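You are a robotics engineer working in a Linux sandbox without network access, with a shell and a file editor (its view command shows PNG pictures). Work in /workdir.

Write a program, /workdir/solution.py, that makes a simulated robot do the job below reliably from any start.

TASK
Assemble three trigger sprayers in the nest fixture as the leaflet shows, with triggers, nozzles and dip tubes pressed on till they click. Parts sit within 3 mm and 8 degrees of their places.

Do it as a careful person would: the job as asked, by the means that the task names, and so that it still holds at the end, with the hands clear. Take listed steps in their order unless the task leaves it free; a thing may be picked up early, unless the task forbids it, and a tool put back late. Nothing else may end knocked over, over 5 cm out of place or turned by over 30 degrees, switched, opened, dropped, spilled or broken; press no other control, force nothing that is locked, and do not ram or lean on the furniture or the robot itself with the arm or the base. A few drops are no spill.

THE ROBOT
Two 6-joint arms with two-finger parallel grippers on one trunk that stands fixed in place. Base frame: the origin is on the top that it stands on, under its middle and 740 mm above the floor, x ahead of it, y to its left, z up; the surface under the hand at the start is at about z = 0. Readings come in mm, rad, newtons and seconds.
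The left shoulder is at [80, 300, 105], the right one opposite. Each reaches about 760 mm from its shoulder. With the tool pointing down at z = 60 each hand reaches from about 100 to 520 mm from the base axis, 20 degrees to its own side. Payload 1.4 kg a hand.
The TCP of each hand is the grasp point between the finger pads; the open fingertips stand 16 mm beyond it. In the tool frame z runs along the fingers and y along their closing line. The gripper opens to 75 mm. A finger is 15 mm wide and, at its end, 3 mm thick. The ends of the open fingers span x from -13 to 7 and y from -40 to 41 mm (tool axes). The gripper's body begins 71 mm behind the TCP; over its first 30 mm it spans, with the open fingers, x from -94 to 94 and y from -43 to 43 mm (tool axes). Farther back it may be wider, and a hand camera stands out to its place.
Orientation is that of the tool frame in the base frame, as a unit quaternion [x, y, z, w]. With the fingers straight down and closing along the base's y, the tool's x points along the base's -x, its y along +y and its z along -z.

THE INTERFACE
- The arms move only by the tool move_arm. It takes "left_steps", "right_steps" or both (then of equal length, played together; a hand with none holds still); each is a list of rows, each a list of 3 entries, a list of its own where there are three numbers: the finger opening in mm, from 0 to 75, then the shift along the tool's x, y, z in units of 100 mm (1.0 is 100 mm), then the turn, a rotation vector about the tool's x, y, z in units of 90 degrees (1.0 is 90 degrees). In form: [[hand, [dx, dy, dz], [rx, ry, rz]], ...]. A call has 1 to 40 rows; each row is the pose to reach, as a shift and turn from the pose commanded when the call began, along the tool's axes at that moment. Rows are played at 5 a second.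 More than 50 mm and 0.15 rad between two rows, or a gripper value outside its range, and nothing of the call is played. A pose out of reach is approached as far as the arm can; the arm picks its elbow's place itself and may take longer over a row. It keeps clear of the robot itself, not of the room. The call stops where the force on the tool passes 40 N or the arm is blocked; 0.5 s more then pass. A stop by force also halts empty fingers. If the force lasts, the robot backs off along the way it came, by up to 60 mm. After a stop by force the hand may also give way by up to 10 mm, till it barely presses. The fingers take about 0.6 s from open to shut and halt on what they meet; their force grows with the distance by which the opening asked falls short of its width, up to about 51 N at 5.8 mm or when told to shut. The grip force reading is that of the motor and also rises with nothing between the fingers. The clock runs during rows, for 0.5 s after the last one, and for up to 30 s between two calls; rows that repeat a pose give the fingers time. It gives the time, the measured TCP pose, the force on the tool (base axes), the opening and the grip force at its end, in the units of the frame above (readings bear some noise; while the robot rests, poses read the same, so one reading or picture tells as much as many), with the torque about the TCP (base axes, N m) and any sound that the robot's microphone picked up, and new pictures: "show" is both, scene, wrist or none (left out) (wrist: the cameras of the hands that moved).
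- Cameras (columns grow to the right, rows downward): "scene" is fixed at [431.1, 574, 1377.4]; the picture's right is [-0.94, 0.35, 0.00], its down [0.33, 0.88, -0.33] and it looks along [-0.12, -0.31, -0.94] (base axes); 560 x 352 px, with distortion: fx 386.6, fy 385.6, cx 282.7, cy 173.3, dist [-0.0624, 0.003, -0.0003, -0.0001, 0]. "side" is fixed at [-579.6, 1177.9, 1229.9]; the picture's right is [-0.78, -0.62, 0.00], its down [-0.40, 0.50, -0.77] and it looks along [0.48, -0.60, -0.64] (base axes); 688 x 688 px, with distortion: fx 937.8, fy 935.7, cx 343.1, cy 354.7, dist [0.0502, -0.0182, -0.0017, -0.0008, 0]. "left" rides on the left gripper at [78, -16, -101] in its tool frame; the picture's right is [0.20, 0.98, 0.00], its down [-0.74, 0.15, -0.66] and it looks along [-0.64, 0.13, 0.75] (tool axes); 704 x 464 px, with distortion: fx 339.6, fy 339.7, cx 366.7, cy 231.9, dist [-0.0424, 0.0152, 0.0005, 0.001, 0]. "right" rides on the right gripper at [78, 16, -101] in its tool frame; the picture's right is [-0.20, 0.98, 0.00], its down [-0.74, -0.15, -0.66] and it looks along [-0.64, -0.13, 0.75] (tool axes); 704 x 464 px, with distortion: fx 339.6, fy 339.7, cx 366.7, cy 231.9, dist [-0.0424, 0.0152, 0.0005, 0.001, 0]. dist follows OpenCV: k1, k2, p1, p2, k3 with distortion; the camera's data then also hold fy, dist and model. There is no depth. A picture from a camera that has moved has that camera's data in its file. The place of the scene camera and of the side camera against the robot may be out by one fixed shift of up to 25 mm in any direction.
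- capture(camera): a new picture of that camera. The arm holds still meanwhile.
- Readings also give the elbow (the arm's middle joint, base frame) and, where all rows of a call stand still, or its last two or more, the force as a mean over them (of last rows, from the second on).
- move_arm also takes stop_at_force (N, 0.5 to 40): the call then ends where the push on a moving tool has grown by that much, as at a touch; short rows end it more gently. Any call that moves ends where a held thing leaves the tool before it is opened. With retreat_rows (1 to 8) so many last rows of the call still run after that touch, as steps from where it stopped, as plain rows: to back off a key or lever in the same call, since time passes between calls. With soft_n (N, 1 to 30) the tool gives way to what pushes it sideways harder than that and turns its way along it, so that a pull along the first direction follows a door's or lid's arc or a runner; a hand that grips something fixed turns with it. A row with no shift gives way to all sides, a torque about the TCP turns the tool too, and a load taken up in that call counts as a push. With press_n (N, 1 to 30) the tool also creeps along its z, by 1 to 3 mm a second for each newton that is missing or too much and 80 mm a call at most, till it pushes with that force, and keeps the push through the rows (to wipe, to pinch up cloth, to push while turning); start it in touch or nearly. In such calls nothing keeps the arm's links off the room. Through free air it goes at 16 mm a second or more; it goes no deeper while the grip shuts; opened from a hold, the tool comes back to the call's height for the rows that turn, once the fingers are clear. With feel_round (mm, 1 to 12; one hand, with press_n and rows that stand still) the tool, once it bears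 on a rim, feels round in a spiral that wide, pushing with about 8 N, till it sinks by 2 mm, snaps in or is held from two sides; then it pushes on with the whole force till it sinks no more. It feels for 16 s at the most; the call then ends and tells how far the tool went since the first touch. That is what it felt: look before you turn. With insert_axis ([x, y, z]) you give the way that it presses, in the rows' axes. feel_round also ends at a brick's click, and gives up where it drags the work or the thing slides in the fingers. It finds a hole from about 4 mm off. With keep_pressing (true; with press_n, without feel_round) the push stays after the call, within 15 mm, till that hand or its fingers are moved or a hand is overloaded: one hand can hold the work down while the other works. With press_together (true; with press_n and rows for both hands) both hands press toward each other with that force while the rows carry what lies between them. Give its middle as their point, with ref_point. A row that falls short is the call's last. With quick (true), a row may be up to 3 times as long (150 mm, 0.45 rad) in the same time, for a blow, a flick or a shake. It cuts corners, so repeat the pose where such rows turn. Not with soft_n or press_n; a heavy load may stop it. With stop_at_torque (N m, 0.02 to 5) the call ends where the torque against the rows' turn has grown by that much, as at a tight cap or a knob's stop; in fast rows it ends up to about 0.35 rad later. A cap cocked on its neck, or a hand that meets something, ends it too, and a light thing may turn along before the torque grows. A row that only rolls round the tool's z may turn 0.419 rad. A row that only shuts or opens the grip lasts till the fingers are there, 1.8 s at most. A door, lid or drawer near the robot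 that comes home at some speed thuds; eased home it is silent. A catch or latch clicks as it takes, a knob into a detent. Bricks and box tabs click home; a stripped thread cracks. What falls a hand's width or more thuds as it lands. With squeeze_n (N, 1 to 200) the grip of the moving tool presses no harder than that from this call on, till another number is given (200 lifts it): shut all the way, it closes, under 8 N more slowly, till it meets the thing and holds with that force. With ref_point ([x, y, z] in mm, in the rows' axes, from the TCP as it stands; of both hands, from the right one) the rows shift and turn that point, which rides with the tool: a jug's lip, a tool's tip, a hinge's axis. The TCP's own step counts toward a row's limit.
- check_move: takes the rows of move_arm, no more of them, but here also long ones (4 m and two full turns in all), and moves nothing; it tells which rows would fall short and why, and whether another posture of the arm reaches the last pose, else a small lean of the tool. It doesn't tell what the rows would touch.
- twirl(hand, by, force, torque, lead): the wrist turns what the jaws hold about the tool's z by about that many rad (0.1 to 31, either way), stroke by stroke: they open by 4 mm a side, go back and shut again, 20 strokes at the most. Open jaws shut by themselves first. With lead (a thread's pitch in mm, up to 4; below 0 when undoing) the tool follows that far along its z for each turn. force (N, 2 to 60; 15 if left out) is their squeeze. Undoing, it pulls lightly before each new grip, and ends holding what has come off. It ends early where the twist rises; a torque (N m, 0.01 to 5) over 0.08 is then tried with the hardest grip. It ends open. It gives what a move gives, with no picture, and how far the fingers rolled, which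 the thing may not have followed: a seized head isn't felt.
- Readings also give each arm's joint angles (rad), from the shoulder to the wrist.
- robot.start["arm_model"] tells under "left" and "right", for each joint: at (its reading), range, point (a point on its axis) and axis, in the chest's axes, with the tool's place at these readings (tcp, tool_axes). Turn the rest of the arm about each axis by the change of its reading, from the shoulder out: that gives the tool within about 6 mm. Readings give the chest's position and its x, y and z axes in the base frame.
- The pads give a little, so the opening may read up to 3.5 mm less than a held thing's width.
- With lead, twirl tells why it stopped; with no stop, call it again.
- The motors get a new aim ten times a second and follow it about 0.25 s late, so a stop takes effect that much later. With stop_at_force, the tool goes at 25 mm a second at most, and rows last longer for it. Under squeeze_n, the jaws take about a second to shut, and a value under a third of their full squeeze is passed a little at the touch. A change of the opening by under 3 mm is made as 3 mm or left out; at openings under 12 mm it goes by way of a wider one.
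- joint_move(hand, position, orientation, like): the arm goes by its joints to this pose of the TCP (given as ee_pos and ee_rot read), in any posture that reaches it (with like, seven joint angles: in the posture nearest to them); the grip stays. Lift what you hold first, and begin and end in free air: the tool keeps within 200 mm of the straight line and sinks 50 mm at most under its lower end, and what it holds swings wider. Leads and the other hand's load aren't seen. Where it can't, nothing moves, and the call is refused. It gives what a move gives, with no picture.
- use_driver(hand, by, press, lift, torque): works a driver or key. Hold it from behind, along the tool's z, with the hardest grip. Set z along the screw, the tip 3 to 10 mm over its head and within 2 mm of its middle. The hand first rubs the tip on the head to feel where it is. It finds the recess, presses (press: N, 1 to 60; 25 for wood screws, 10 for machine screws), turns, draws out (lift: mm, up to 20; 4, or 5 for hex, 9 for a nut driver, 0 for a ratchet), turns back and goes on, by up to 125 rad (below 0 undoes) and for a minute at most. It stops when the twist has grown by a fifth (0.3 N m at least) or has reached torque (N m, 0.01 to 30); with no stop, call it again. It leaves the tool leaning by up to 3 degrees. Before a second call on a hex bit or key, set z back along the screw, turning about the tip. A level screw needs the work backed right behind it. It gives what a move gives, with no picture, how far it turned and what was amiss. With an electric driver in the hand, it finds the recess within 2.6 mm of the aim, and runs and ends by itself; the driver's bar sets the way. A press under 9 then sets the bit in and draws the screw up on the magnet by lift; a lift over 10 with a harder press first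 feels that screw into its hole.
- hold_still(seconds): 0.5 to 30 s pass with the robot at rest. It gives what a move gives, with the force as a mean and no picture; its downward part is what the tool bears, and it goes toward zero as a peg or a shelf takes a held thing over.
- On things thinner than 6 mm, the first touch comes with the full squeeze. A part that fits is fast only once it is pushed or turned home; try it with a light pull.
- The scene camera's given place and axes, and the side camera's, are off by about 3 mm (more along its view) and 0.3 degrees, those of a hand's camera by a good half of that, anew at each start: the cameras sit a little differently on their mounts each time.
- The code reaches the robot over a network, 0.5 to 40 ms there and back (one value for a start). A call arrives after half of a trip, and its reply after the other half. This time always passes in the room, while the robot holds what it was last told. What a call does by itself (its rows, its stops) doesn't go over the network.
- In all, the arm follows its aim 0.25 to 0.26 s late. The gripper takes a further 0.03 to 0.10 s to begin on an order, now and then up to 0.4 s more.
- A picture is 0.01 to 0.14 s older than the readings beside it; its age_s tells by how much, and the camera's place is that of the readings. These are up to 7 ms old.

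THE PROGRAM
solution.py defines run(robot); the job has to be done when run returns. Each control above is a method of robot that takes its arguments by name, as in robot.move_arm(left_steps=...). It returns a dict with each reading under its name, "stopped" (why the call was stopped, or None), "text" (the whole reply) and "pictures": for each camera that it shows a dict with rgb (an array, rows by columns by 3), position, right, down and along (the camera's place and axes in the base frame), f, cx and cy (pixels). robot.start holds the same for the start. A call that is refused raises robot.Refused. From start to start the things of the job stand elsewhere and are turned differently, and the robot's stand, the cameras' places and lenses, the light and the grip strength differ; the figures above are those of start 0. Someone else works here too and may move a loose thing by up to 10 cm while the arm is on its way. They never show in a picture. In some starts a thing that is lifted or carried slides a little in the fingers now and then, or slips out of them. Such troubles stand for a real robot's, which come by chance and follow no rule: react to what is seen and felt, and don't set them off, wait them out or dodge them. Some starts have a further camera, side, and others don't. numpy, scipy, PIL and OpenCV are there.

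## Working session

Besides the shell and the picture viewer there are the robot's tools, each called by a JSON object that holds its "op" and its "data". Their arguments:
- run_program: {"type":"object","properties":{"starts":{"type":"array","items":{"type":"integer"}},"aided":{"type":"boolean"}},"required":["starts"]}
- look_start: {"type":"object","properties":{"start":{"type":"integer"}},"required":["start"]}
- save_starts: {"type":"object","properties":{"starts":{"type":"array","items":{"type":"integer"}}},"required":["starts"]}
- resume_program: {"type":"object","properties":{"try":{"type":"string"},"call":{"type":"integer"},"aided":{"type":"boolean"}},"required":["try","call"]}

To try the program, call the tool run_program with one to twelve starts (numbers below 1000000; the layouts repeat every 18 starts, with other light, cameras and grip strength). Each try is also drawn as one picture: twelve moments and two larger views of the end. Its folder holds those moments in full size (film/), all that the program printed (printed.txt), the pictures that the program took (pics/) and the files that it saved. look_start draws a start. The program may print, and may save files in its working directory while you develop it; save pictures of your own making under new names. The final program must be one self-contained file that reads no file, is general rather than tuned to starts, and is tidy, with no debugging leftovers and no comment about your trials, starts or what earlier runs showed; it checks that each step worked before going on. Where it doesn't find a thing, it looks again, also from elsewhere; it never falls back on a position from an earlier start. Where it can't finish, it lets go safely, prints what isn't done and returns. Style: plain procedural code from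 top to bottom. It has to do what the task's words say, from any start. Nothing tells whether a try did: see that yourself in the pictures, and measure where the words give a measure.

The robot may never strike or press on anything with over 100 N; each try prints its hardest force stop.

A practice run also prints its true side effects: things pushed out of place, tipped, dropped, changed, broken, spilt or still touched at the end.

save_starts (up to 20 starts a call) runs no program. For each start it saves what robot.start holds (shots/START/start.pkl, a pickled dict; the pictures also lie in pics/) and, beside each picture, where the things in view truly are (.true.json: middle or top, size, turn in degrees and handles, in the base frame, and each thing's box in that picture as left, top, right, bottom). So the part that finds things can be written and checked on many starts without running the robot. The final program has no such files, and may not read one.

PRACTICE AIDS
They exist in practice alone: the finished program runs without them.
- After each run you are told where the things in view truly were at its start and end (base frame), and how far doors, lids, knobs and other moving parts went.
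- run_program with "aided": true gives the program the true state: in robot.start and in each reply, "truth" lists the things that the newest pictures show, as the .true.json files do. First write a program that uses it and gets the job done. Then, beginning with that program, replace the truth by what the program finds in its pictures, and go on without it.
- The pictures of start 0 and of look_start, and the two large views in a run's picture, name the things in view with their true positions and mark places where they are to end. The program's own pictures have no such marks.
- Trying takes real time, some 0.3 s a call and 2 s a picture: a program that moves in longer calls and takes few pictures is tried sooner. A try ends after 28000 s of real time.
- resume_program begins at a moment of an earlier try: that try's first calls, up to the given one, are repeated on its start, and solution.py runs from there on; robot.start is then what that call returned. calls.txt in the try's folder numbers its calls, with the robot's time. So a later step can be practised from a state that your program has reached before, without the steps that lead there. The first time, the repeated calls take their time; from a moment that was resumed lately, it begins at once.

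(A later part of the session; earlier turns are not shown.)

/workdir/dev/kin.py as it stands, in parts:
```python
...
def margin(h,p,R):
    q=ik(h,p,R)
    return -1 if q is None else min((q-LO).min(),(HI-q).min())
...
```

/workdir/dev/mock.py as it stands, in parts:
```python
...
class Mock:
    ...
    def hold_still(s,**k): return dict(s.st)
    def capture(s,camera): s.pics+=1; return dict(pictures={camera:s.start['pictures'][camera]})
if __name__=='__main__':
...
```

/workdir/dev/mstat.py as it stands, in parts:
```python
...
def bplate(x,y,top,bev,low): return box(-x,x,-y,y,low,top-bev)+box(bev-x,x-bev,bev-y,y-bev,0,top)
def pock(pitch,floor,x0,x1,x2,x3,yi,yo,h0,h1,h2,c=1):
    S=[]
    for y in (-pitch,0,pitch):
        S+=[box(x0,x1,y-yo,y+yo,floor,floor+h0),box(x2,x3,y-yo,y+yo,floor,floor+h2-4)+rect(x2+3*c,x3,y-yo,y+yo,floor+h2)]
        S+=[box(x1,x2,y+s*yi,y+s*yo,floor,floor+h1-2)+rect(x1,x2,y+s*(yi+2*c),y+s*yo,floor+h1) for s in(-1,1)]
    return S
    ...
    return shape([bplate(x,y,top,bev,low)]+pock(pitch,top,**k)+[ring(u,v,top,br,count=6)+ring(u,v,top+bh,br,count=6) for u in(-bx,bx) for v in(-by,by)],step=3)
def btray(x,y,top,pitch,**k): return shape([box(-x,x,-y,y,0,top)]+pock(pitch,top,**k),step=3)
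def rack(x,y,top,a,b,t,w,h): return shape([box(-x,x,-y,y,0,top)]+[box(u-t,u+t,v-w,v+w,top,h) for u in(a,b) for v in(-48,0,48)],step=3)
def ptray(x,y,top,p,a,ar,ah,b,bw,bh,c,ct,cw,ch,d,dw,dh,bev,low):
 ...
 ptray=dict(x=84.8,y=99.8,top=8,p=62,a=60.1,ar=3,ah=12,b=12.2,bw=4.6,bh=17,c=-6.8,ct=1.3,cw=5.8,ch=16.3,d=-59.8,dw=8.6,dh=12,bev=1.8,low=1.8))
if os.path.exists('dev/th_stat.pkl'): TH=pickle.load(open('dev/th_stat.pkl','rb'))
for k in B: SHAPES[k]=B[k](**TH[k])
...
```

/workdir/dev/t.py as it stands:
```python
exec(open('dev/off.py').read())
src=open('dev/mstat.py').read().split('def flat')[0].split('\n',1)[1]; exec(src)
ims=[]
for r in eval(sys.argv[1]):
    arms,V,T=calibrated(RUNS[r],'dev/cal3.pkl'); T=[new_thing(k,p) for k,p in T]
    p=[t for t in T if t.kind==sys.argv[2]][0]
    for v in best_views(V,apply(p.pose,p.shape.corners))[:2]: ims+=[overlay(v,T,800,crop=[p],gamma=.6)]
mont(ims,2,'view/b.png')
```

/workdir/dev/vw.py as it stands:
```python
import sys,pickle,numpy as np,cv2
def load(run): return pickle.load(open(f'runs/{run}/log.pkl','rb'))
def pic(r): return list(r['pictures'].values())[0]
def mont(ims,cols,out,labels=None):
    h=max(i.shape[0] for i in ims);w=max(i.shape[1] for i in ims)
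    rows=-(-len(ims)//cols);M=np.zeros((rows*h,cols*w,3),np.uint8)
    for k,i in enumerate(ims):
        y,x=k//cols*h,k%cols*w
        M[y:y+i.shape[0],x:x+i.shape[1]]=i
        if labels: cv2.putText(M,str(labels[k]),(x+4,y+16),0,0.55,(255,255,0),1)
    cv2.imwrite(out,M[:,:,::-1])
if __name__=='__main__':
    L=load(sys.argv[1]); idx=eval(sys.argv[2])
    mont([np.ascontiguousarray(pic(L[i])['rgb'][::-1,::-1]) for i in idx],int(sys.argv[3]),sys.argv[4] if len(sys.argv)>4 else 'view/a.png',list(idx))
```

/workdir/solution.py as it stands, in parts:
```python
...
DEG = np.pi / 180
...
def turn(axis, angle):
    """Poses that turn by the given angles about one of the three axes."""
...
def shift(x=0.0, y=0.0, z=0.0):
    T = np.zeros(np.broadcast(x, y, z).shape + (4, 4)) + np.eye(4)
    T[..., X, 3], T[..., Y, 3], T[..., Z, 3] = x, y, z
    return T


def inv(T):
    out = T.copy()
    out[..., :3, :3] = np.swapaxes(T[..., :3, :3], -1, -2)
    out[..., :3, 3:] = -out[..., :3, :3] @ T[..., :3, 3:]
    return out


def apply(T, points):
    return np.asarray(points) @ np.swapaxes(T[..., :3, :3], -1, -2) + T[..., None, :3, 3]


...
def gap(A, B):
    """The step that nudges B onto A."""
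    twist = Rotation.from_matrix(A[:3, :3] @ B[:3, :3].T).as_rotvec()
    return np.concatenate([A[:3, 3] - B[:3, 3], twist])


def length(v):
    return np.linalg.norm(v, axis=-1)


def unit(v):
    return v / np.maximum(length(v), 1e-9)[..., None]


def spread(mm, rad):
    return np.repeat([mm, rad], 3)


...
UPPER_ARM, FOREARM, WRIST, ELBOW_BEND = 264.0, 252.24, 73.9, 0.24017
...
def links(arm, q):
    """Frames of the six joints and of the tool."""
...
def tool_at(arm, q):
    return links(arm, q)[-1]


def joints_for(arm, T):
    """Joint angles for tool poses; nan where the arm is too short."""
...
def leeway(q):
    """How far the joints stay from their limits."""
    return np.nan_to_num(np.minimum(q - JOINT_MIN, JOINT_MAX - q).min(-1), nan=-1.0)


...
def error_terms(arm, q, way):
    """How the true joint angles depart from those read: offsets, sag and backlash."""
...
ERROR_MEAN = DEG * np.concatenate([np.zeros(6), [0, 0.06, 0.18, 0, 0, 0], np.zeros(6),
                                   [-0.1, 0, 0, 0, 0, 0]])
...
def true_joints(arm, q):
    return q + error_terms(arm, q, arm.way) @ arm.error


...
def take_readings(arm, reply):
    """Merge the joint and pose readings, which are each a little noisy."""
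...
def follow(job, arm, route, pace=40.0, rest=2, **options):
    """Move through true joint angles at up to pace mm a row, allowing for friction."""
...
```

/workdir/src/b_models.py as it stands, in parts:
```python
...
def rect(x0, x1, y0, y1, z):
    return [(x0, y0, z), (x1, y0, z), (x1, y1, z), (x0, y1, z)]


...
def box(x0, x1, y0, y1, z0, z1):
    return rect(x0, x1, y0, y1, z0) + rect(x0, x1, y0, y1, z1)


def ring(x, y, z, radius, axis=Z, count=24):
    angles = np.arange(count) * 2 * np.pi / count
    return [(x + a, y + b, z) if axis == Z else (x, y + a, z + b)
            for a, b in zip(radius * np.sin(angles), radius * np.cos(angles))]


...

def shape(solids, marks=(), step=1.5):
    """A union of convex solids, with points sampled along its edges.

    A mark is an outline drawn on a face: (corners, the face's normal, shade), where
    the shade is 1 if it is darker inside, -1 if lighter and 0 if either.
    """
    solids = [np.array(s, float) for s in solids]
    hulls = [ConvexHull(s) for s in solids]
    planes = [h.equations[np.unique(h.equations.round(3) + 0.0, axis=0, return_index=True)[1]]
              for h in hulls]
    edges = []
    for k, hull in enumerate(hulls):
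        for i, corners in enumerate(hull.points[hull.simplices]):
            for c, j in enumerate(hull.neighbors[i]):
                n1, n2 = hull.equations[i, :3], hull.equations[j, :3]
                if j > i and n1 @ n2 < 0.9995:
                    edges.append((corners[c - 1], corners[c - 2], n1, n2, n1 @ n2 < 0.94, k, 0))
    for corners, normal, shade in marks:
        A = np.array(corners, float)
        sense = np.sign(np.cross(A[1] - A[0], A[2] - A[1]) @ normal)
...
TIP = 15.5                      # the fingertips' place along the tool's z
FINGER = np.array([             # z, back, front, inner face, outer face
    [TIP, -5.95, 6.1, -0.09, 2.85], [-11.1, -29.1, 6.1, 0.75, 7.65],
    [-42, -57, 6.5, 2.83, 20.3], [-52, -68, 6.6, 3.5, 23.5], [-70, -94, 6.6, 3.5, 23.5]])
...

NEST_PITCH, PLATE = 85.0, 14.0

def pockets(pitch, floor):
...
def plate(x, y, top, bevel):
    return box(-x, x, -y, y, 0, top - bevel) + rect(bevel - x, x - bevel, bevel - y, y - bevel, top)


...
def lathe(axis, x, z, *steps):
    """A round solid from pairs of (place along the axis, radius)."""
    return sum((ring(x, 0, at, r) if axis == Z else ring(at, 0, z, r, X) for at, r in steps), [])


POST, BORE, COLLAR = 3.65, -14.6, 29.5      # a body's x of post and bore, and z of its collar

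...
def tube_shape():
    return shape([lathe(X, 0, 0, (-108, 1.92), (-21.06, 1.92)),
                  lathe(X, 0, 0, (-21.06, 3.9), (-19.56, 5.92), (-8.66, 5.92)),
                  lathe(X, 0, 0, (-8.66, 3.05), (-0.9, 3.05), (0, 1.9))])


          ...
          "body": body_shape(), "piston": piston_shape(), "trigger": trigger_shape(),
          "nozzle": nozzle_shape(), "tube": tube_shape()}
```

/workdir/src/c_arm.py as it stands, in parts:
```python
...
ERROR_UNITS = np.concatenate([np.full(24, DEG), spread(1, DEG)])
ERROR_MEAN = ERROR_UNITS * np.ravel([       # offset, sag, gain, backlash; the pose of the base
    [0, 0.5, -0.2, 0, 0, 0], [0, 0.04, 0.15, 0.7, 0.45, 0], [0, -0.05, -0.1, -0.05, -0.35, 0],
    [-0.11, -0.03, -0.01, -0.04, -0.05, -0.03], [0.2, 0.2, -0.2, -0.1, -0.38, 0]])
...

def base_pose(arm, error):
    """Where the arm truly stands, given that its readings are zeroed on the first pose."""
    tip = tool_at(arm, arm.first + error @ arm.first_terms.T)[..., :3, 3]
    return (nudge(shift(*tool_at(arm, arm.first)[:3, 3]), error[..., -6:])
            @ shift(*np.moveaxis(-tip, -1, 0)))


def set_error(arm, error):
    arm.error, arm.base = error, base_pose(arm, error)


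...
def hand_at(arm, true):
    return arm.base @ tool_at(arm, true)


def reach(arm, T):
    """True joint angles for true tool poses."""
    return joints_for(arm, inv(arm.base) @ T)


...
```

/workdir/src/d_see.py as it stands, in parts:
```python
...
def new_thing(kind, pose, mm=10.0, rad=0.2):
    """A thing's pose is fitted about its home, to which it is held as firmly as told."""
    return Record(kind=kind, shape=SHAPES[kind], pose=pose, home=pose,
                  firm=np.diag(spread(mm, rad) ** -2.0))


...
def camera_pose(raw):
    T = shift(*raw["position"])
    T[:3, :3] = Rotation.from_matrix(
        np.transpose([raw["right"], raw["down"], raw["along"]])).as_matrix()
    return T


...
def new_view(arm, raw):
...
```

View /workdir/view/b.png

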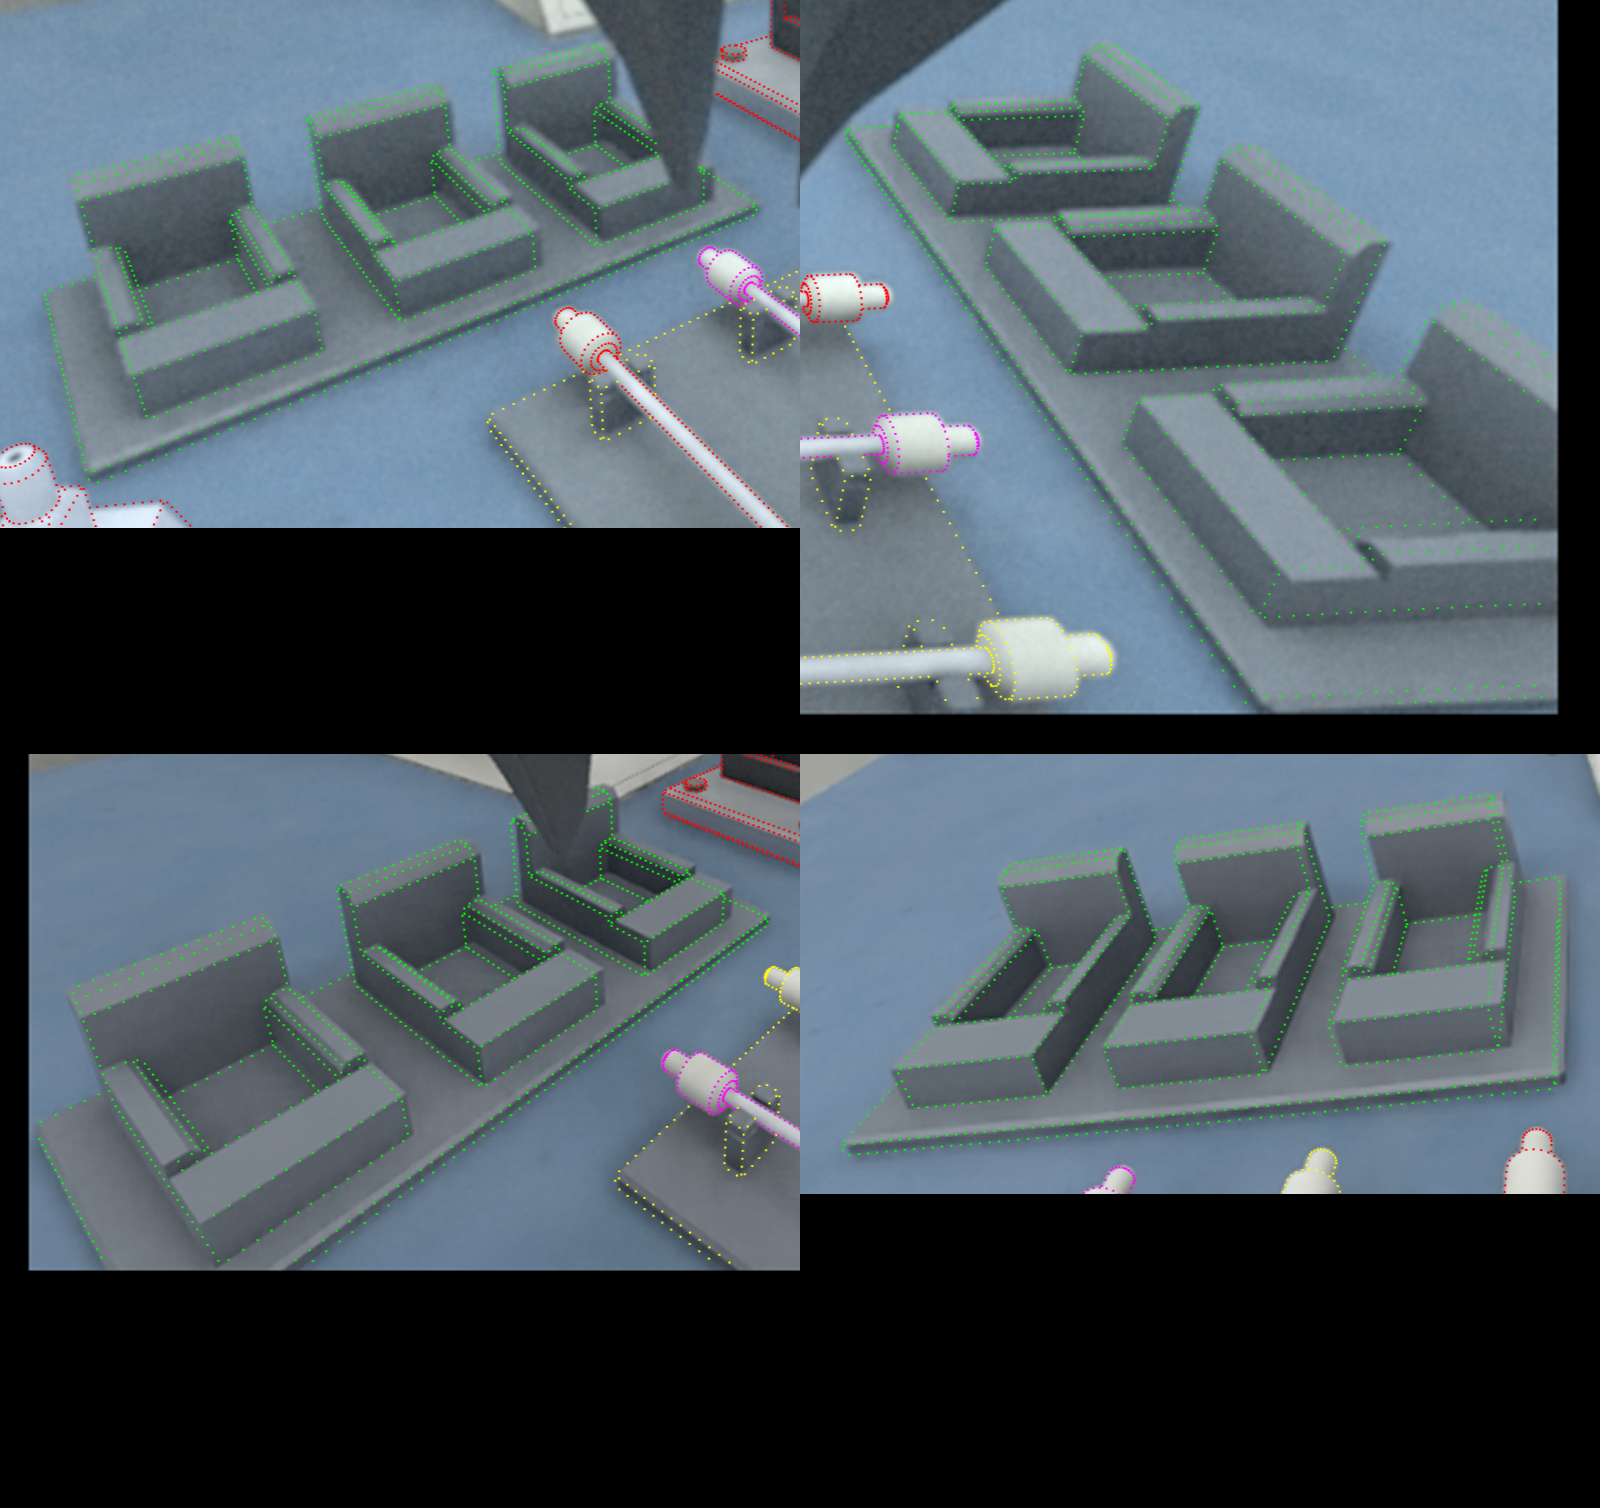

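```bash
cd /workdir && python3 - <<'E'
s=open('dev/mstat.py').read()
s=s.replace("def btray(x,y,top,pitch,**k): return shape([box(-x,x,-y,y,0,top)]+pock(pitch,top,**k),step=3)",
"def btray(x,y,top,pitch,dx,bev): return shape([bplate(x,y,top,bev,bev)]+[np.array(s)+[dx,0,0] for s in pockets(pitch,top)],step=3)")
s=s.replace("def rack(x,y,top,a,b,t,w,h): return shape([box(-x,x,-y,y,0,top)]+[box(u-t,u+t,v-w,v+w,top,h) for u in(a,b) for v in(-48,0,48)],step=3)",
"def rack(x,y,top,a,b,t,w,h,bev,n): return shape([bplate(x,y,top,bev,bev)]+[box(u-t,u+t,v,v+e*w,top,17.2)+rect(u-t,u+t,v+e*n,v+e*w,h) for e in(-1,1) for u in(a,b) for v in(-48,0,48)],step=3)")
open('dev/mstat.py','w').write(s)
import pickle
TH=pickle.load(open('dev/th_stat.pkl','rb'))
TH['btray']=dict(x=44.3,y=102.5,top=6,pitch=66,dx=1.7,bev=1.5); TH['rack'].update(top=5,bev=1.2,n=4.5,h=22)
pickle.dump(TH,open('dev/th_stat.pkl','wb'))
s=open('src/c_arm.py').read()
a=s.index('    [0, 0.5, -0.2, 0, 0, 0]'); b=s.index('def base_pose')
s=s[:a]+'''    [0, 0.75, -0.2, 0, 0, 0], [0, 0.04, 0.13, 0.85, 0.55, 0], [0, -0.05, -0.07, -0.06, -0.45, 0],
    [-0.11, -0.03, -0.01, -0.04, -0.06, -0.04], [-0.2, 0, 0.9, 0, -0.95, 0]])
ERROR_SPREAD = ERROR_UNITS * np.ravel([
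    [0.5, 0.4, 0.5, 2.5, 2.5, 3.5], [0.01, 0.03, 0.04, 0.2, 0.15, 0.01], [0.1] * 6,
    [0.02] * 6, [1.0, 1.0, 0.7, 0.3, 0.4, 0.01]])


'''+s[b:]
open('src/c_arm.py','w').write(s)
E
sed -i '/^ERROR_MEAN\[-6:\]=0/d' dev/mstat.py
export OMP_NUM_THREADS=1; time python3 dev/mstat.py "range(9)" "-6,-3.5,-3.5,-3,2.5,2,2,2,2,2"; cat dev/mparts.py | head -60; rm view/*; python3 dev/t.py 0,5 rack
```

```text
fixture {'x': 48.6, 'y': 140.1, 'top': 16, 'bev': 2.1, 'low': 2.3, 'pitch': 84.9, 'bx': 36.4, 'by': 127.9, 'bh': 3.4, 'br': 6.0, 'x0': -34.3, 'x1': -15.7, 'x2': 27.2, 'x3': 36.0, 'yi': 14.6, 'yo': 21.6, 'h0': 13.9, 'h1': 16.7, 'h2': 37.7}
btray {'x': 44.2, 'y': 101.6, 'top': 6.6, 'pitch': 66.0, 'dx': 0.2, 'bev': 1.6}
rack {'x': 57.9, 'y': 75.0, 'top': 5.7, 'a': 34.6, 'b': -34.8, 't': 2.8, 'w': 7.8, 'h': 21.4, 'bev': 1.0, 'n': 2.7}
ptray {'x': 84.9, 'y': 100.0, 'top': 8, 'p': 62.0, 'a': 60.0, 'ar': 2.9, 'ah': 12.0, 'b': 12.0, 'bw': 4.5, 'bh': 17.0, 'c': -7.0, 'ct': 1.3, 'cw': 5.7, 'ch': 16.3, 'd': -59.9, 'dw': 8.6, 'dh': 11.9, 'bev': 1.8, 'low': 1.4}
[426.61 199.77] [ -9.89 289.44  -0.22] [-150.79  235.01   -0.24] [ -96.54 -274.78   -0.  ] [0.76 0.51 0.6  0.74]
[376.32 149.87] [-10.21 290.24  -0.05] [-151.11  235.     -0.01] [ -96.42 -274.81    0.01] [0.8  0.57 0.68 0.77]
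[426.51 299.77] [-10.9  289.42  -0.08] [-151.22  234.86   -0.05] [ -96.44 -274.76    0.03] [0.73 0.5  0.58 0.72]
[426.55 100.07] [-10.5  289.34  -0.06] [-151.14  235.11   -0.08] [ -96.48 -275.04    0.03] [0.75 0.54 0.64 0.73]
[376.5   99.67] [-10.24 288.34   0.16] [-151.09  235.37   -0.11] [ -96.52 -274.84    0.  ] [0.78 0.53 0.66 0.74]
[426.22 150.27] [-10.58 291.6   -0.04] [-151.21  234.79   -0.05] [ -96.38 -275.04    0.06] [0.78 0.55 0.64 0.69]
[426.69 100.46] [-10.29 289.12  -0.18] [-151.17  234.71   -0.05] [ -96.41 -274.84    0.04] [0.74 0.49 0.57 0.67]
[326.61 100.08] [-10.13 286.5    0.14] [-151.04  234.79   -0.09] [ -96.45 -274.77   -0.05] [0.77 0.53 0.64 0.74]
[426.52 200.19] [-10.28 290.49  -0.01] [-151.09  235.16   -0.05] [ -96.38 -274.93    0.04] [0.78 0.56 0.64 0.73]
body [-0.28  0.05 -0.    0.62] [0.33 0.69 0.19 0.03]
trigger [0.05 0.03 0.08 0.79] [0.34 0.37 0.31 0.02]
nozzle [0.01 0.   0.11 0.75] [0.34 0.3  0.05 0.02]
piston [ 0.3  -0.1  -0.12  0.75] [0.6  0.41 0.1  0.04]
tube [-0.21 -0.37  0.22  0.63] [0.38 0.53 0.35 0.09]
[[ 0.09  0.67 -0.25  0.62  0.43 -0.92  0.34  0.29  0.27  2.15  1.24  2.49]
 [ 0.    0.04  0.12  0.9   0.53  0.    0.    0.02  0.01  0.14  0.03  0.  ]
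 [-0.01 -0.05 -0.09 -0.06 -0.42 -0.    0.06  0.02  0.07  0.04  0.04  0.03]
 [-0.11 -0.03 -0.01 -0.04 -0.06 -0.04  0.01  0.01  0.01  0.01  0.01  0.01]
 [-0.25 -0.01  1.05 -0.01 -0.92 -0.    0.2   0.47  0.35  0.2   0.28  0.  ]]
[0.35 0.36 0.36 0.08 0.07 0.1 ]
from pfit import *
def body(w,L,Lf,Lb,cz,cx,cxf,cy,h,sx0,tx0,tx1,tw,th,px,pw,ph,pch,pcw,sr,sh,sr2,H,dr,bx,br,bh,bi,nw,ca,cb,cr0,c0,c1,cr,cc,hr):
    S=[rect(-Lb+cxf,L-cx,-w+cy,w-cy,0)+rect(-Lb,L,-w,w,cz)+rect(-Lf,L,-w,w,h),
       rect(sx0,L,-w,w,h)+rect(tx0,tx1,-tw,tw,th),
       box(px-pw,px+pw,-pw,pw,th,ph)+rect(px-pcw,px+pcw,-pcw,pcw,pch),
       ring(px,0,pch,sr)+ring(px,0,sh,sr)+ring(px,0,H,sr2),
       ring(bx,0,h,br)+ring(bx,0,bh,br),
       ring(c1,0,cc,nw,'x')+ring(-Lf,0,cc,nw,'x'),
       ring(c0,0,cc,cr0,'x')+ring(ca,0,cc,cr,'x')+ring(cb,0,cc,cr,'x')+ring(c1,0,cc,cr0,'x')]
    return S,[(ring(px,0,H,dr,n=8),(0,0,1),1),(ring(bx,0,bh,bi),(0,0,1),1),(ring(c0,0,cc,hr,'x'),(-1,0,0),1)]
def trigger(w,l,h,hw,bw,t1,t2,t3,t4,u0,u1,u2,u3,u4,xt,xu):
    xs=np.linspace(-l,xt,5); xv=np.linspace(-l,xu,5); t=[h,t1,t2,t3,t4]; u=[u0,u1,u2,u3,u4]
    S=[box(-l,l,-w,w,0,h)]+[[(x[j],y,z[j]) for j in(i,i+1) for y in(-bw,bw) for x,z in((xs,t),(xv,u))] for i in range(4)]
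    return S,[(rect(-hw,hw,-hw,hw,h),(0,0,1),0)]
def nozzle(w,h,tw,H,r):
    return [box(-w,w,-w,w,0,h)+rect(-tw,tw,-tw,tw,H)],[(ring(0,0,H,r),(0,0,1),-1)]
def piston(r,r0,z0,z1,r1,H,d):
    return [ring(0,0,0,r0)+ring(0,0,z0,r)+ring(0,0,z1,r)+ring(0,0,H,r1)],[(ring(0,0,H,d,n=12),(0,0,1),1)]
def tube(r,L,hr,h0,h1,hc,hr2,sr,s1,sr2):
    X=lambda x,r:ring(x,0,0,r,'x')
    return [X(-L,r)+X(h0,r),X(h0,hr2)+X(h0+hc,hr)+X(h1,hr),X(h1,sr)+X(s1,sr)+X(0,sr2)],[]
TH=dict(body=dict(w=14,L=21,Lf=19.5,Lb=19.5,cz=5.5,cx=3,cxf=3,cy=2.4,h=32.2,sx0=-5.4,tx0=-5.1,tx1=17.3,tw=11.5,th=46.5,px=3.8,pw=5,ph=57.7,pch=59.3,pcw=3.5,sr=3.6,sh=67.7,sr2=2.5,H=69.8,dr=1,bx=-14.3,br=7.2,bh=48.6,bi=5.15,nw=7,ca=-40.8,cb=-25.8,cr0=14.7,c0=-42,c1=-24.8,cr=15.5,cc=29.3,hr=3.7),
 trigger=dict(w=8.3,l=8.3,h=12.3,hw=5.2,bw=8.3,t1=11.8,t2=13.6,t3=17.7,t4=25.2,u0=8.4,u1=8.7,u2=10.4,u3=14.6,u4=21.5,xt=-37.7,xu=-37.7),
 nozzle=dict(w=8.5,h=13,tw=7,H=16,r=2.8),piston=dict(r=4.8,r0=3.5,z0=1.5,z1=19,r1=4,H=20,d=2),
 tube=dict(r=1.8,L=108,hr=5.9,h0=-21.7,h1=-7,hc=2,hr2=4.3,sr=3.,s1=-1.5,sr2=1.8))
BUILD=dict(body=body,trigger=trigger,nozzle=nozzle,piston=piston,tube=tube)
MID=dict(body=[-10.5,0,35],trigger=[-14.7,0,13],nozzle=[0,0,8],piston=[0,0,10],tube=[-54.5,0,0])
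def kind(t): return t['name'].split()[-1]
def poses(t):
    k=kind(t); a=np.radians(t['tilt']); Y=rz(np.radians(t['yaw']+90))
    if k=='tube': Rs=[np.eye(3)]
    elif t['tilt']==90: Rs=[rz(j*np.pi/2)@Y@rx(s*a) for s in(1,-1) for j in range(4)]
    elif t['tilt']>90: Rs=[Y@ry(a),rz(np.pi)@Y@ry(a)]
    else: Rs=[Y@ry(-a)]
    return [pose(R,t['centre']-R@MID[k]) for R in Rs]
def colour(p,k):
    a=cv2.GaussianBlur(p['rgb'],(0,0),1).astype(float); r,g,b=a.transpose(2,0,1)
    if k in('trigger','nozzle'): return (b>1.6*g+10)
    return (r>0.8*b)&(r>115)
def silhouette(p,sh,M):
    m=np.zeros(p['rgb'].shape[:2],np.uint8)
    for s in sh['solids']: cv2.fillConvexPoly(m,cv2.convexHull((project(p,apply(M,s))*16).round().astype(np.int32)),1,8,4)
    return m
def collect(k,th,P,maxd=210):
    sh=shape(*BUILD[k](**th),step=1.); obs=[]
    for p in P:
        for t in p['truth']:
            if kind(t)!=k or (k=='nozzle' and t['tilt']): continue
            c=[]
            for T in poses(t):
                M=inv(p['T'])@T; X=apply(M,sh['V']); uv=project(p,X)
                if X[:,2].min()<40 or np.linalg.norm(X.mean(0))>maxd or uv.min()<-10 or uv[:,0].max()>714 or uv[:,1].max()>230: continue
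                m=silhouette(p,sh,M); x,y,w,h=cv2.boundingRect(m)
                if w<8 or h<8: continue
                pad=lambda a:np.pad(a.astype(np.float32),70)
                A=pad(colour(p,k))[y+5:y+h+135,x+5:x+w+135]; B=pad(m)[y+62:y+h+78,x+62:x+w+78]
                _,v,_,l=cv2.minMaxLoc(cv2.matchTemplate(A,B,cv2.TM_CCOEFF_NORMED))
                if v<0.5: continue
                u0=uv.mean(0); r=unit(rays(p,[u0,u0+np.array(l)-57])); M=pose(expm(np.cross(r[0],r[1])))@M
                c+=[fit1(p,sh,M,re,(4,.06)) for re in((10,6,4,3,2),(6,4,3,2),(3,3,2,2))]
real	2m15.663s
user	2m13.075s
sys	0m2.527s
```

View /workdir/view/b.png

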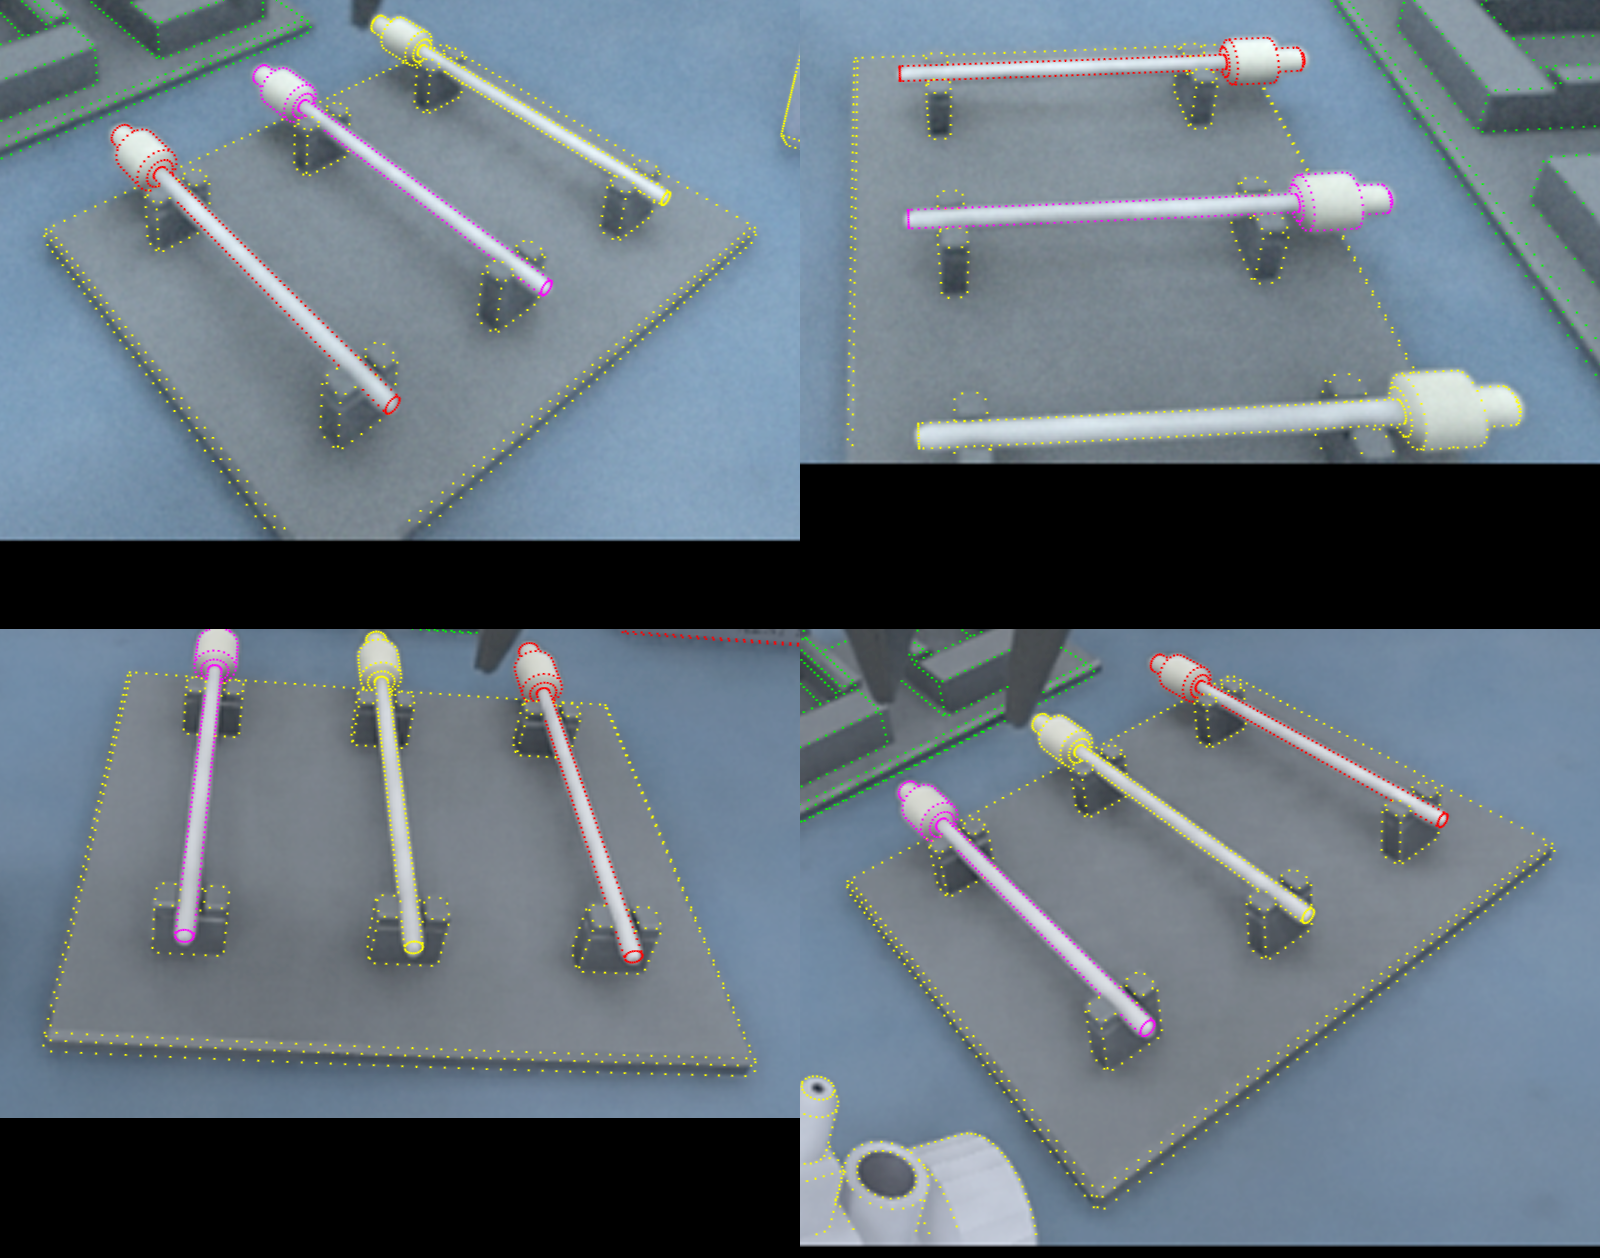

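```bash
cd /workdir
python3 - <<'E'
s=open('src/b_models.py').read()
s=s.replace('''def shape(solids, marks=(), step=1.5):''','''def shape(solids, marks=(), step=1.5, bulk=()):''')
s=s.replace('''-1 if lighter and 0 if either.
    """
    solids = [np.array(s, float) for s in solids]
''','''-1 if lighter and 0 if either. Bulk is
    roughly known: it takes room and hides things, but gives no edges.
    """
    solids = [np.array(s, float) for s in [*solids, *bulk]]
''').replace("for k, hull in enumerate(hulls):","for k, hull in enumerate(hulls[:len(hulls) - len(bulk)]):")
s=s.replace("85.0, 14.0","85.0, 16.0")
s=s.replace("return box(-x, x, -y, y, 0, top - bevel) + rect(bevel - x, x - bevel, bevel - y, y - bevel, top)",
"""return (box(-x, x, -y, y, bevel, top - bevel)
            + box(bevel - x, x - bevel, bevel - y, y - bevel, 0, top))""")
s=s.replace('''POST, BORE, COLLAR =''','''def body_tray_shape():
    return shape([plate(44.2, 102, 6, 1.5)], step=3, bulk=[
        box(*span, y - 24, y + 24, 6, top)
        for y in (-66, 0, 66) for span, top in (((-36, 26), 23.5), ((26, 38), 44.5))])


def rack_shape():
    return shape([plate(58, 75, 6, 1.2)] + [box(x - 2.8, x + 2.8, y - 7.8, y + 7.8, 6, 21.5)
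                                            for x in (-34.8, 34.8) for y in (-48, 0, 48)], step=3)


def parts_tray_shape():
    solids = [plate(85, 100, 8, 1.7)]
    for y in (-62, 0, 62):
        solids += [lathe(Z, 60, 0, (8, 2.9), (12, 2.9)) + np.array([0, y, 0]),
                   box(7.5, 16.5, y - 4.5, y + 4.5, 8, 17), box(-68.6, -51.4, y - 8.6, y + 8.6, 8, 12),
                   box(-8.3, -5.7, y - 5.7, y + 5.7, 8, 16.3)]
    return shape(solids, step=3)


def leaflet_shape():
    """The leaning card, from the middle of its lower edge."""
    return shape([rect(0, 3, -210, 210, 1) + rect(148, 151, -210, 210, 265),
                  box(0, 192, -210, 210, 0, 1)], step=6)


def stand_shape():
    """The robot's mast and the feet of its arms."""
    return shape([lathe(Z, 0, 0, (0, 50), (38, 50))], bulk=[
        box(-40, 35, -32, 32, 38, 90), rect(-40, 25, -25, 25, 90) + rect(-150, -60, -25, 25, 400),
        *[box(25, 95, y - 100, y + 100, 0, 1.5) for y in (-300, 300)],
        *[ring(60, y, 0, 36) + ring(66, y, 140, 46) for y in (-300, 300)]])


POST, BORE, COLLAR =''')
s=s.replace('''"tube": tube_shape()}''','''"tube": tube_shape(), "body tray": body_tray_shape(),
          "rack": rack_shape(), "parts tray": parts_tray_shape(), "leaflet": leaflet_shape(),
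          "stand": stand_shape()}''')
open('src/b_models.py','w').write(s)
E
cat > src/e_space.py <<'E'

# ---------------------------------------------------------------- keeping clear

MAP_CORNER, MAP_SIZE = np.array([-300, -800]), np.array([1200, 1800])
MARGINS = (1.5, 3, 6, 13)       # sideways room that the height maps allow for


def skin(solid, spacing):
    """Points spread over the faces and edges of a convex solid."""
    hull = ConvexHull(np.array(solid, float))
    mix = np.array([(a, b, 24 - a - b) for a in range(25) for b in range(25 - a)]) / 24
    points = (mix @ hull.points[hull.simplices]).reshape(-1, 3)
    planes = np.unique(hull.equations.round(2) + 0.0, axis=0, return_index=True)[1]
    faces = np.abs(points @ hull.equations[planes, :3].T + hull.equations[planes, 3]) < 0.01
    points, kept = points[np.argsort(-faces.sum(1), kind="stable")], []
    while len(points):
        kept.append(points[0])
        points = points[length(points - points[0]) > spacing]
    return np.array(kept)


def finger_skin():
    levels = [rect(back, front, inner, outer, z) for z, back, front, inner, outer in FINGER]
    return np.vstack([levels[0], skin(levels[0] + levels[1], 5), skin(levels[1] + levels[4], 10)])


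FINGER_SKIN = finger_skin()
PALM_SKIN = np.vstack([skin(box(-96, 12, -47, 47, -100, -60), 14),
                       skin(box(-80, -8, -36, 36, -200, -100), 20),
                       skin(box(10, 72, -28, 28, -128, -108), 16),
                       skin(box(70, 102, -32, 32, -126, -93), 12)])
BALL = unit(np.array(box(-1, 1, -1, 1, -1, 1) + ring(0, 0, 0, 1, count=4) + [(0, 0, -1)]))


def height_map(things):
    """The height of the tallest thing over each square mm of the table."""
    heights = np.zeros(MAP_SIZE, np.uint8)
    for thing in things:
        for solid, planes in zip(thing.shape.solids, thing.shape.planes):
            cells = apply(thing.pose, solid)[:, :2] - MAP_CORNER
            low, high = np.clip([cells.min(0), cells.max(0) + 2], 0, MAP_SIZE).astype(int)
            x, y = np.ogrid[low[X]:high[X], low[Y]:high[Y]]
            top, bottom = 255.0, -1.0
            for a, b, c, d in planes @ inv(thing.pose):
                z = (0.3 - d - a * (x + MAP_CORNER[X]) - b * (y + MAP_CORNER[Y]))
                if c > -1e-3:
                    top = np.minimum(top, z / max(c, 1e-3))
                else:
                    bottom = np.maximum(bottom, z / c)
            patch = heights[low[X]:high[X], low[Y]:high[Y]]
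            patch[:] = np.maximum(patch, np.where(top >= np.minimum(bottom, 255), top, 0))
    return heights


def obstacles(things):
    """Height maps that are widened by each of the margins."""
    heights = height_map(things)
    return np.array([cv2.dilate(heights, (np.hypot(*np.ogrid[-13:14, -13:14]) <= margin)
                                .astype(np.uint8)) for margin in MARGINS])


def cells_of(points):
    cells = np.clip((points[..., :2] - MAP_CORNER + 0.5).astype(int), 0, MAP_SIZE - 1)
    return cells[..., X], cells[..., Y]


def headroom(maps, arm, q, opening, load=None):
    """How far the hand stays above things, for each row of joint angles and each margin."""
    frames = [arm.base @ frame for frame in links(arm, q)]
    fingers = FINGER_SKIN + np.reshape(opening, (-1, 1, 1)) * [0, 0.5, 0]
    fine = apply(frames[6], np.hstack([fingers, fingers * [1, -1, 1]]))
    fine[..., Z] -= np.tile(np.interp(FINGER_SKIN[:, Z], (-60, TIP), (3, 0)), 2)
    if load is not None:
        fine = np.hstack([fine, apply(frames[6], load)])
    coarse = np.hstack([apply(frames[6], PALM_SKIN)]
                       + [frames[k][:, None, :3, 3] + 42 * BALL for k in (3, 4)])
    here, there = cells_of(fine), cells_of(coarse)
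    rooms = np.minimum([(fine[..., Z] - heights[here]).min(1) for heights in maps], np.repeat(
        [(coarse[..., Z] - heights[there]).min(1) - 2 for heights in maps[2:]], 2, 0))
    local = apply(inv(frames[1]) @ frames[6], PALM_SKIN[::2])
    local[..., Z] -= np.clip(local[..., Z], 0, UPPER_ARM)
    return np.where(length(local).min(1) > 48, rooms, -99).T


def way_cost(maps, arm, stops, opening, load, ends):
    """The length of a way through joint angles, plus a toll where it comes close to things."""
    size = np.abs(np.diff(stops, axis=0)) @ [300, 300, 300, 150, 120, 60]
    q = np.vstack([np.linspace(a, b, int(s / 16) + 2) for a, b, s in zip(stops, stops[1:], size)])
    tools = hand_at(arm, q)
    apart = np.min([length(gap(tools, end) * spread(1, 100)) for end in ends], 0)
    room = headroom(maps, arm, q, opening, load)[np.arange(len(q)), np.digitize(apart, (8, 20, 45))]
    return size.sum() + 1000 * max(0, (np.minimum(0.25 * apart, 14) - room).max())


def raised(arm, q):
    """Postures above the given one and nearer to the shoulder."""
    T = hand_at(arm, q)
    foot = shift(60, 300 * arm.side) @ turn(Z, -arm.side * q[0])
    out, _, z = (inv(foot) @ T)[:3, 3]
    level = foot @ turn(Y, np.pi - np.array([20, 45]) * DEG) @ turn(Z, -arm.side * q[5])
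    options = []
    for pull, height in ((0, z + 35), (0, 115), (40, 125), (0, 150), (100, 150), (out - 260, 165)):
        poses = np.array([T, *level])
        poses[:, :3, 3] = T[:3, 3] - pull * foot[:3, X] + [0, 0, max(0, height - z)]
        options += [option for option in reach(arm, poses) if leeway(option) > 0.08][:2]
    return options


def travel(job, arm, goal, opening=None, load=None):
    """Go to the given joint angles round whatever stands in the way."""
    maps = obstacles(job.furniture + job.parts)
    start = true_joints(arm, arm.q)
    opening = arm.opening if opening is None else opening
    common = max(opening, arm.width), load, hand_at(arm, [start, goal])
    best = way_cost(maps, arm, [start, goal], *common), [goal]
    if best[0] > np.abs(goal - start) @ [300, 300, 300, 150, 120, 60] + 1:
        ups, downs = ([(0, end)] + [(way_cost(maps, arm, [end, q], *common), q)
                                    for q in raised(arm, end)] for end in (start, goal))
        ways = [(a + b, np.abs(up - down) @ [300, 300, 300, 150, 120, 60], up, down)
                for a, up in ups for b, down in downs]
        for cost, size, up, down in sorted(ways, key=lambda way: way[0] + way[1]):
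            if cost + size < best[0]:
                cost += way_cost(maps, arm, [up, down], *common)
                best = min(best, (cost, [up, down, goal]), key=lambda way: way[0])
    arm.opening = opening
    note("travel", arm.name, round(best[0]), len(best[1]))
    return follow(job, arm, best[1])

E
cat > dev/wrap.py <<'E'

# ---- development wrapper
import pickle as _pickle, time as _time, traceback as _tb
_LOG=[]; _NOTES=[]
def note(*a):
    _NOTES.append('%d %s'%(len(_LOG),' '.join(np.array2string(x,precision=2,suppress_small=True,max_line_width=300) if isinstance(x,np.ndarray) else '%.2f'%x if isinstance(x,float) else str(x) for x in a)))
class _Proxy:
    def __init__(s,r): s._r=r; s.start=r.start; s.Refused=r.Refused
    def __getattr__(s,n):
        def f(**k):
            r=getattr(s._r,n)(**k); _LOG.append((n,k,r))
            if r.get('stopped') or 'ound' in r['text'] or 'reach' in r['text']: note('REPLY',r.get('stopped'),[l for l in r['text'].split('\n') if not l.startswith(('left_','right_','chest','t:'))])
            return r
        return f
_run=run
def run(robot):
    t=_time.process_time()
    try: _run(_Proxy(robot))
    except Exception: _NOTES.append(_tb.format_exc()); print(_tb.format_exc()[-600:])
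    _pickle.dump((robot.start,_LOG),open('log.pkl','wb')); open('notes.txt','w').write('\n'.join(_NOTES)+'\n')
    print('calls',len(_LOG),'pics',sum(bool(r.get('pictures')) for n,k,r in _LOG),'cpu',round(_time.process_time()-t))
E
cat > dev/exp.py <<'E'
DOWN = turn(Y, np.pi)


def new_arm(name, side, start):
    arm = Record(name=name, side=side, way=np.zeros(6), bias=np.zeros(6), opening=75.0,
                 table_colour=np.log([88, 113, 143]))
    take_readings(arm, start)
    arm.aim = tool_at(arm, arm.q)
    arm.mount = inv(arm.aim) @ camera_pose(start["pictures"][name])
    arm.first, arm.first_terms = arm.q, error_terms(arm, arm.q, arm.way)
    set_error(arm, ERROR_MEAN)
    return arm


def posture(arm, swing, out, up, lean, roll=0):
    """Joint angles for a hand swung outward, leaning away and rolled by so many degrees."""
    q = joints_for(arm, shift(60 + out, 300 * arm.side, up) @ turn(Y, np.pi - lean * DEG))
    return q + np.array([-swing, 0, 0, 0, 0, roll]) * DEG


def look(job, arm):
    return new_view(arm, job.robot.capture(camera=arm.name)["pictures"][arm.name])


def run(robot):
    job=Record(robot=robot,clicks=0,furniture=[new_thing('stand',np.eye(4))],parts=[]); arms=[new_arm('left',1,robot.start),new_arm('right',-1,robot.start)]
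    for a in arms: follow(job,a,[posture(a,0,260,150,5),posture(a,65,230,165,10)],rest=0)
    for a in arms:
        S=[(s,260,135,0,0,75) for s in (50,20,-10,-35,-60)]+[(s,270,150,8,r,w) for s,r,w in((-55,-50,45),(-30,50,45),(-15,-70,15),(10,70,15),(35,-50,30))]
        for *p,w in S:
            travel(job,a,posture(a,*p),w); look(job,a)
        travel(job,a,posture(a,65,230,165,10))
E
cat > dev/build.sh <<'E'
#!/bin/sh
cd /workdir; cat src/*.py "$@" dev/wrap.py > solution.py
E
chmod +x dev/build.sh; dev/build.sh dev/exp.py; sed -i "s/def capture(s,camera): s.pics+=1; return dict(/&text='',/" dev/mock.py; python3 dev/mock.py 0; cat /tmp/notes.txt | head -30; python3 -c "
exec(open('dev/off.py').read()); print(FINGER_SKIN.shape,PALM_SKIN.shape)"
```

```text
calls 44 pics 44 cpu 2
0 calls 24 pics 20
2 travel left 204 1
4 travel left 163 1
6 travel left 161 1
8 travel left 136 1
10 travel left 135 1
12 travel left 126 1
14 travel left 241 1
16 travel left 209 1
18 travel left 282 1
20 travel left 261 1
22 travel left 299 1
23 travel right 203 1
25 travel right 163 1
27 travel right 161 1
29 travel right 136 1
31 travel right 135 1
33 travel right 124 1
35 travel right 240 1
37 travel right 209 1
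39 travel right 282 1
41 travel right 261 1
43 travel right 299 1
(151, 3) (315, 3)
```

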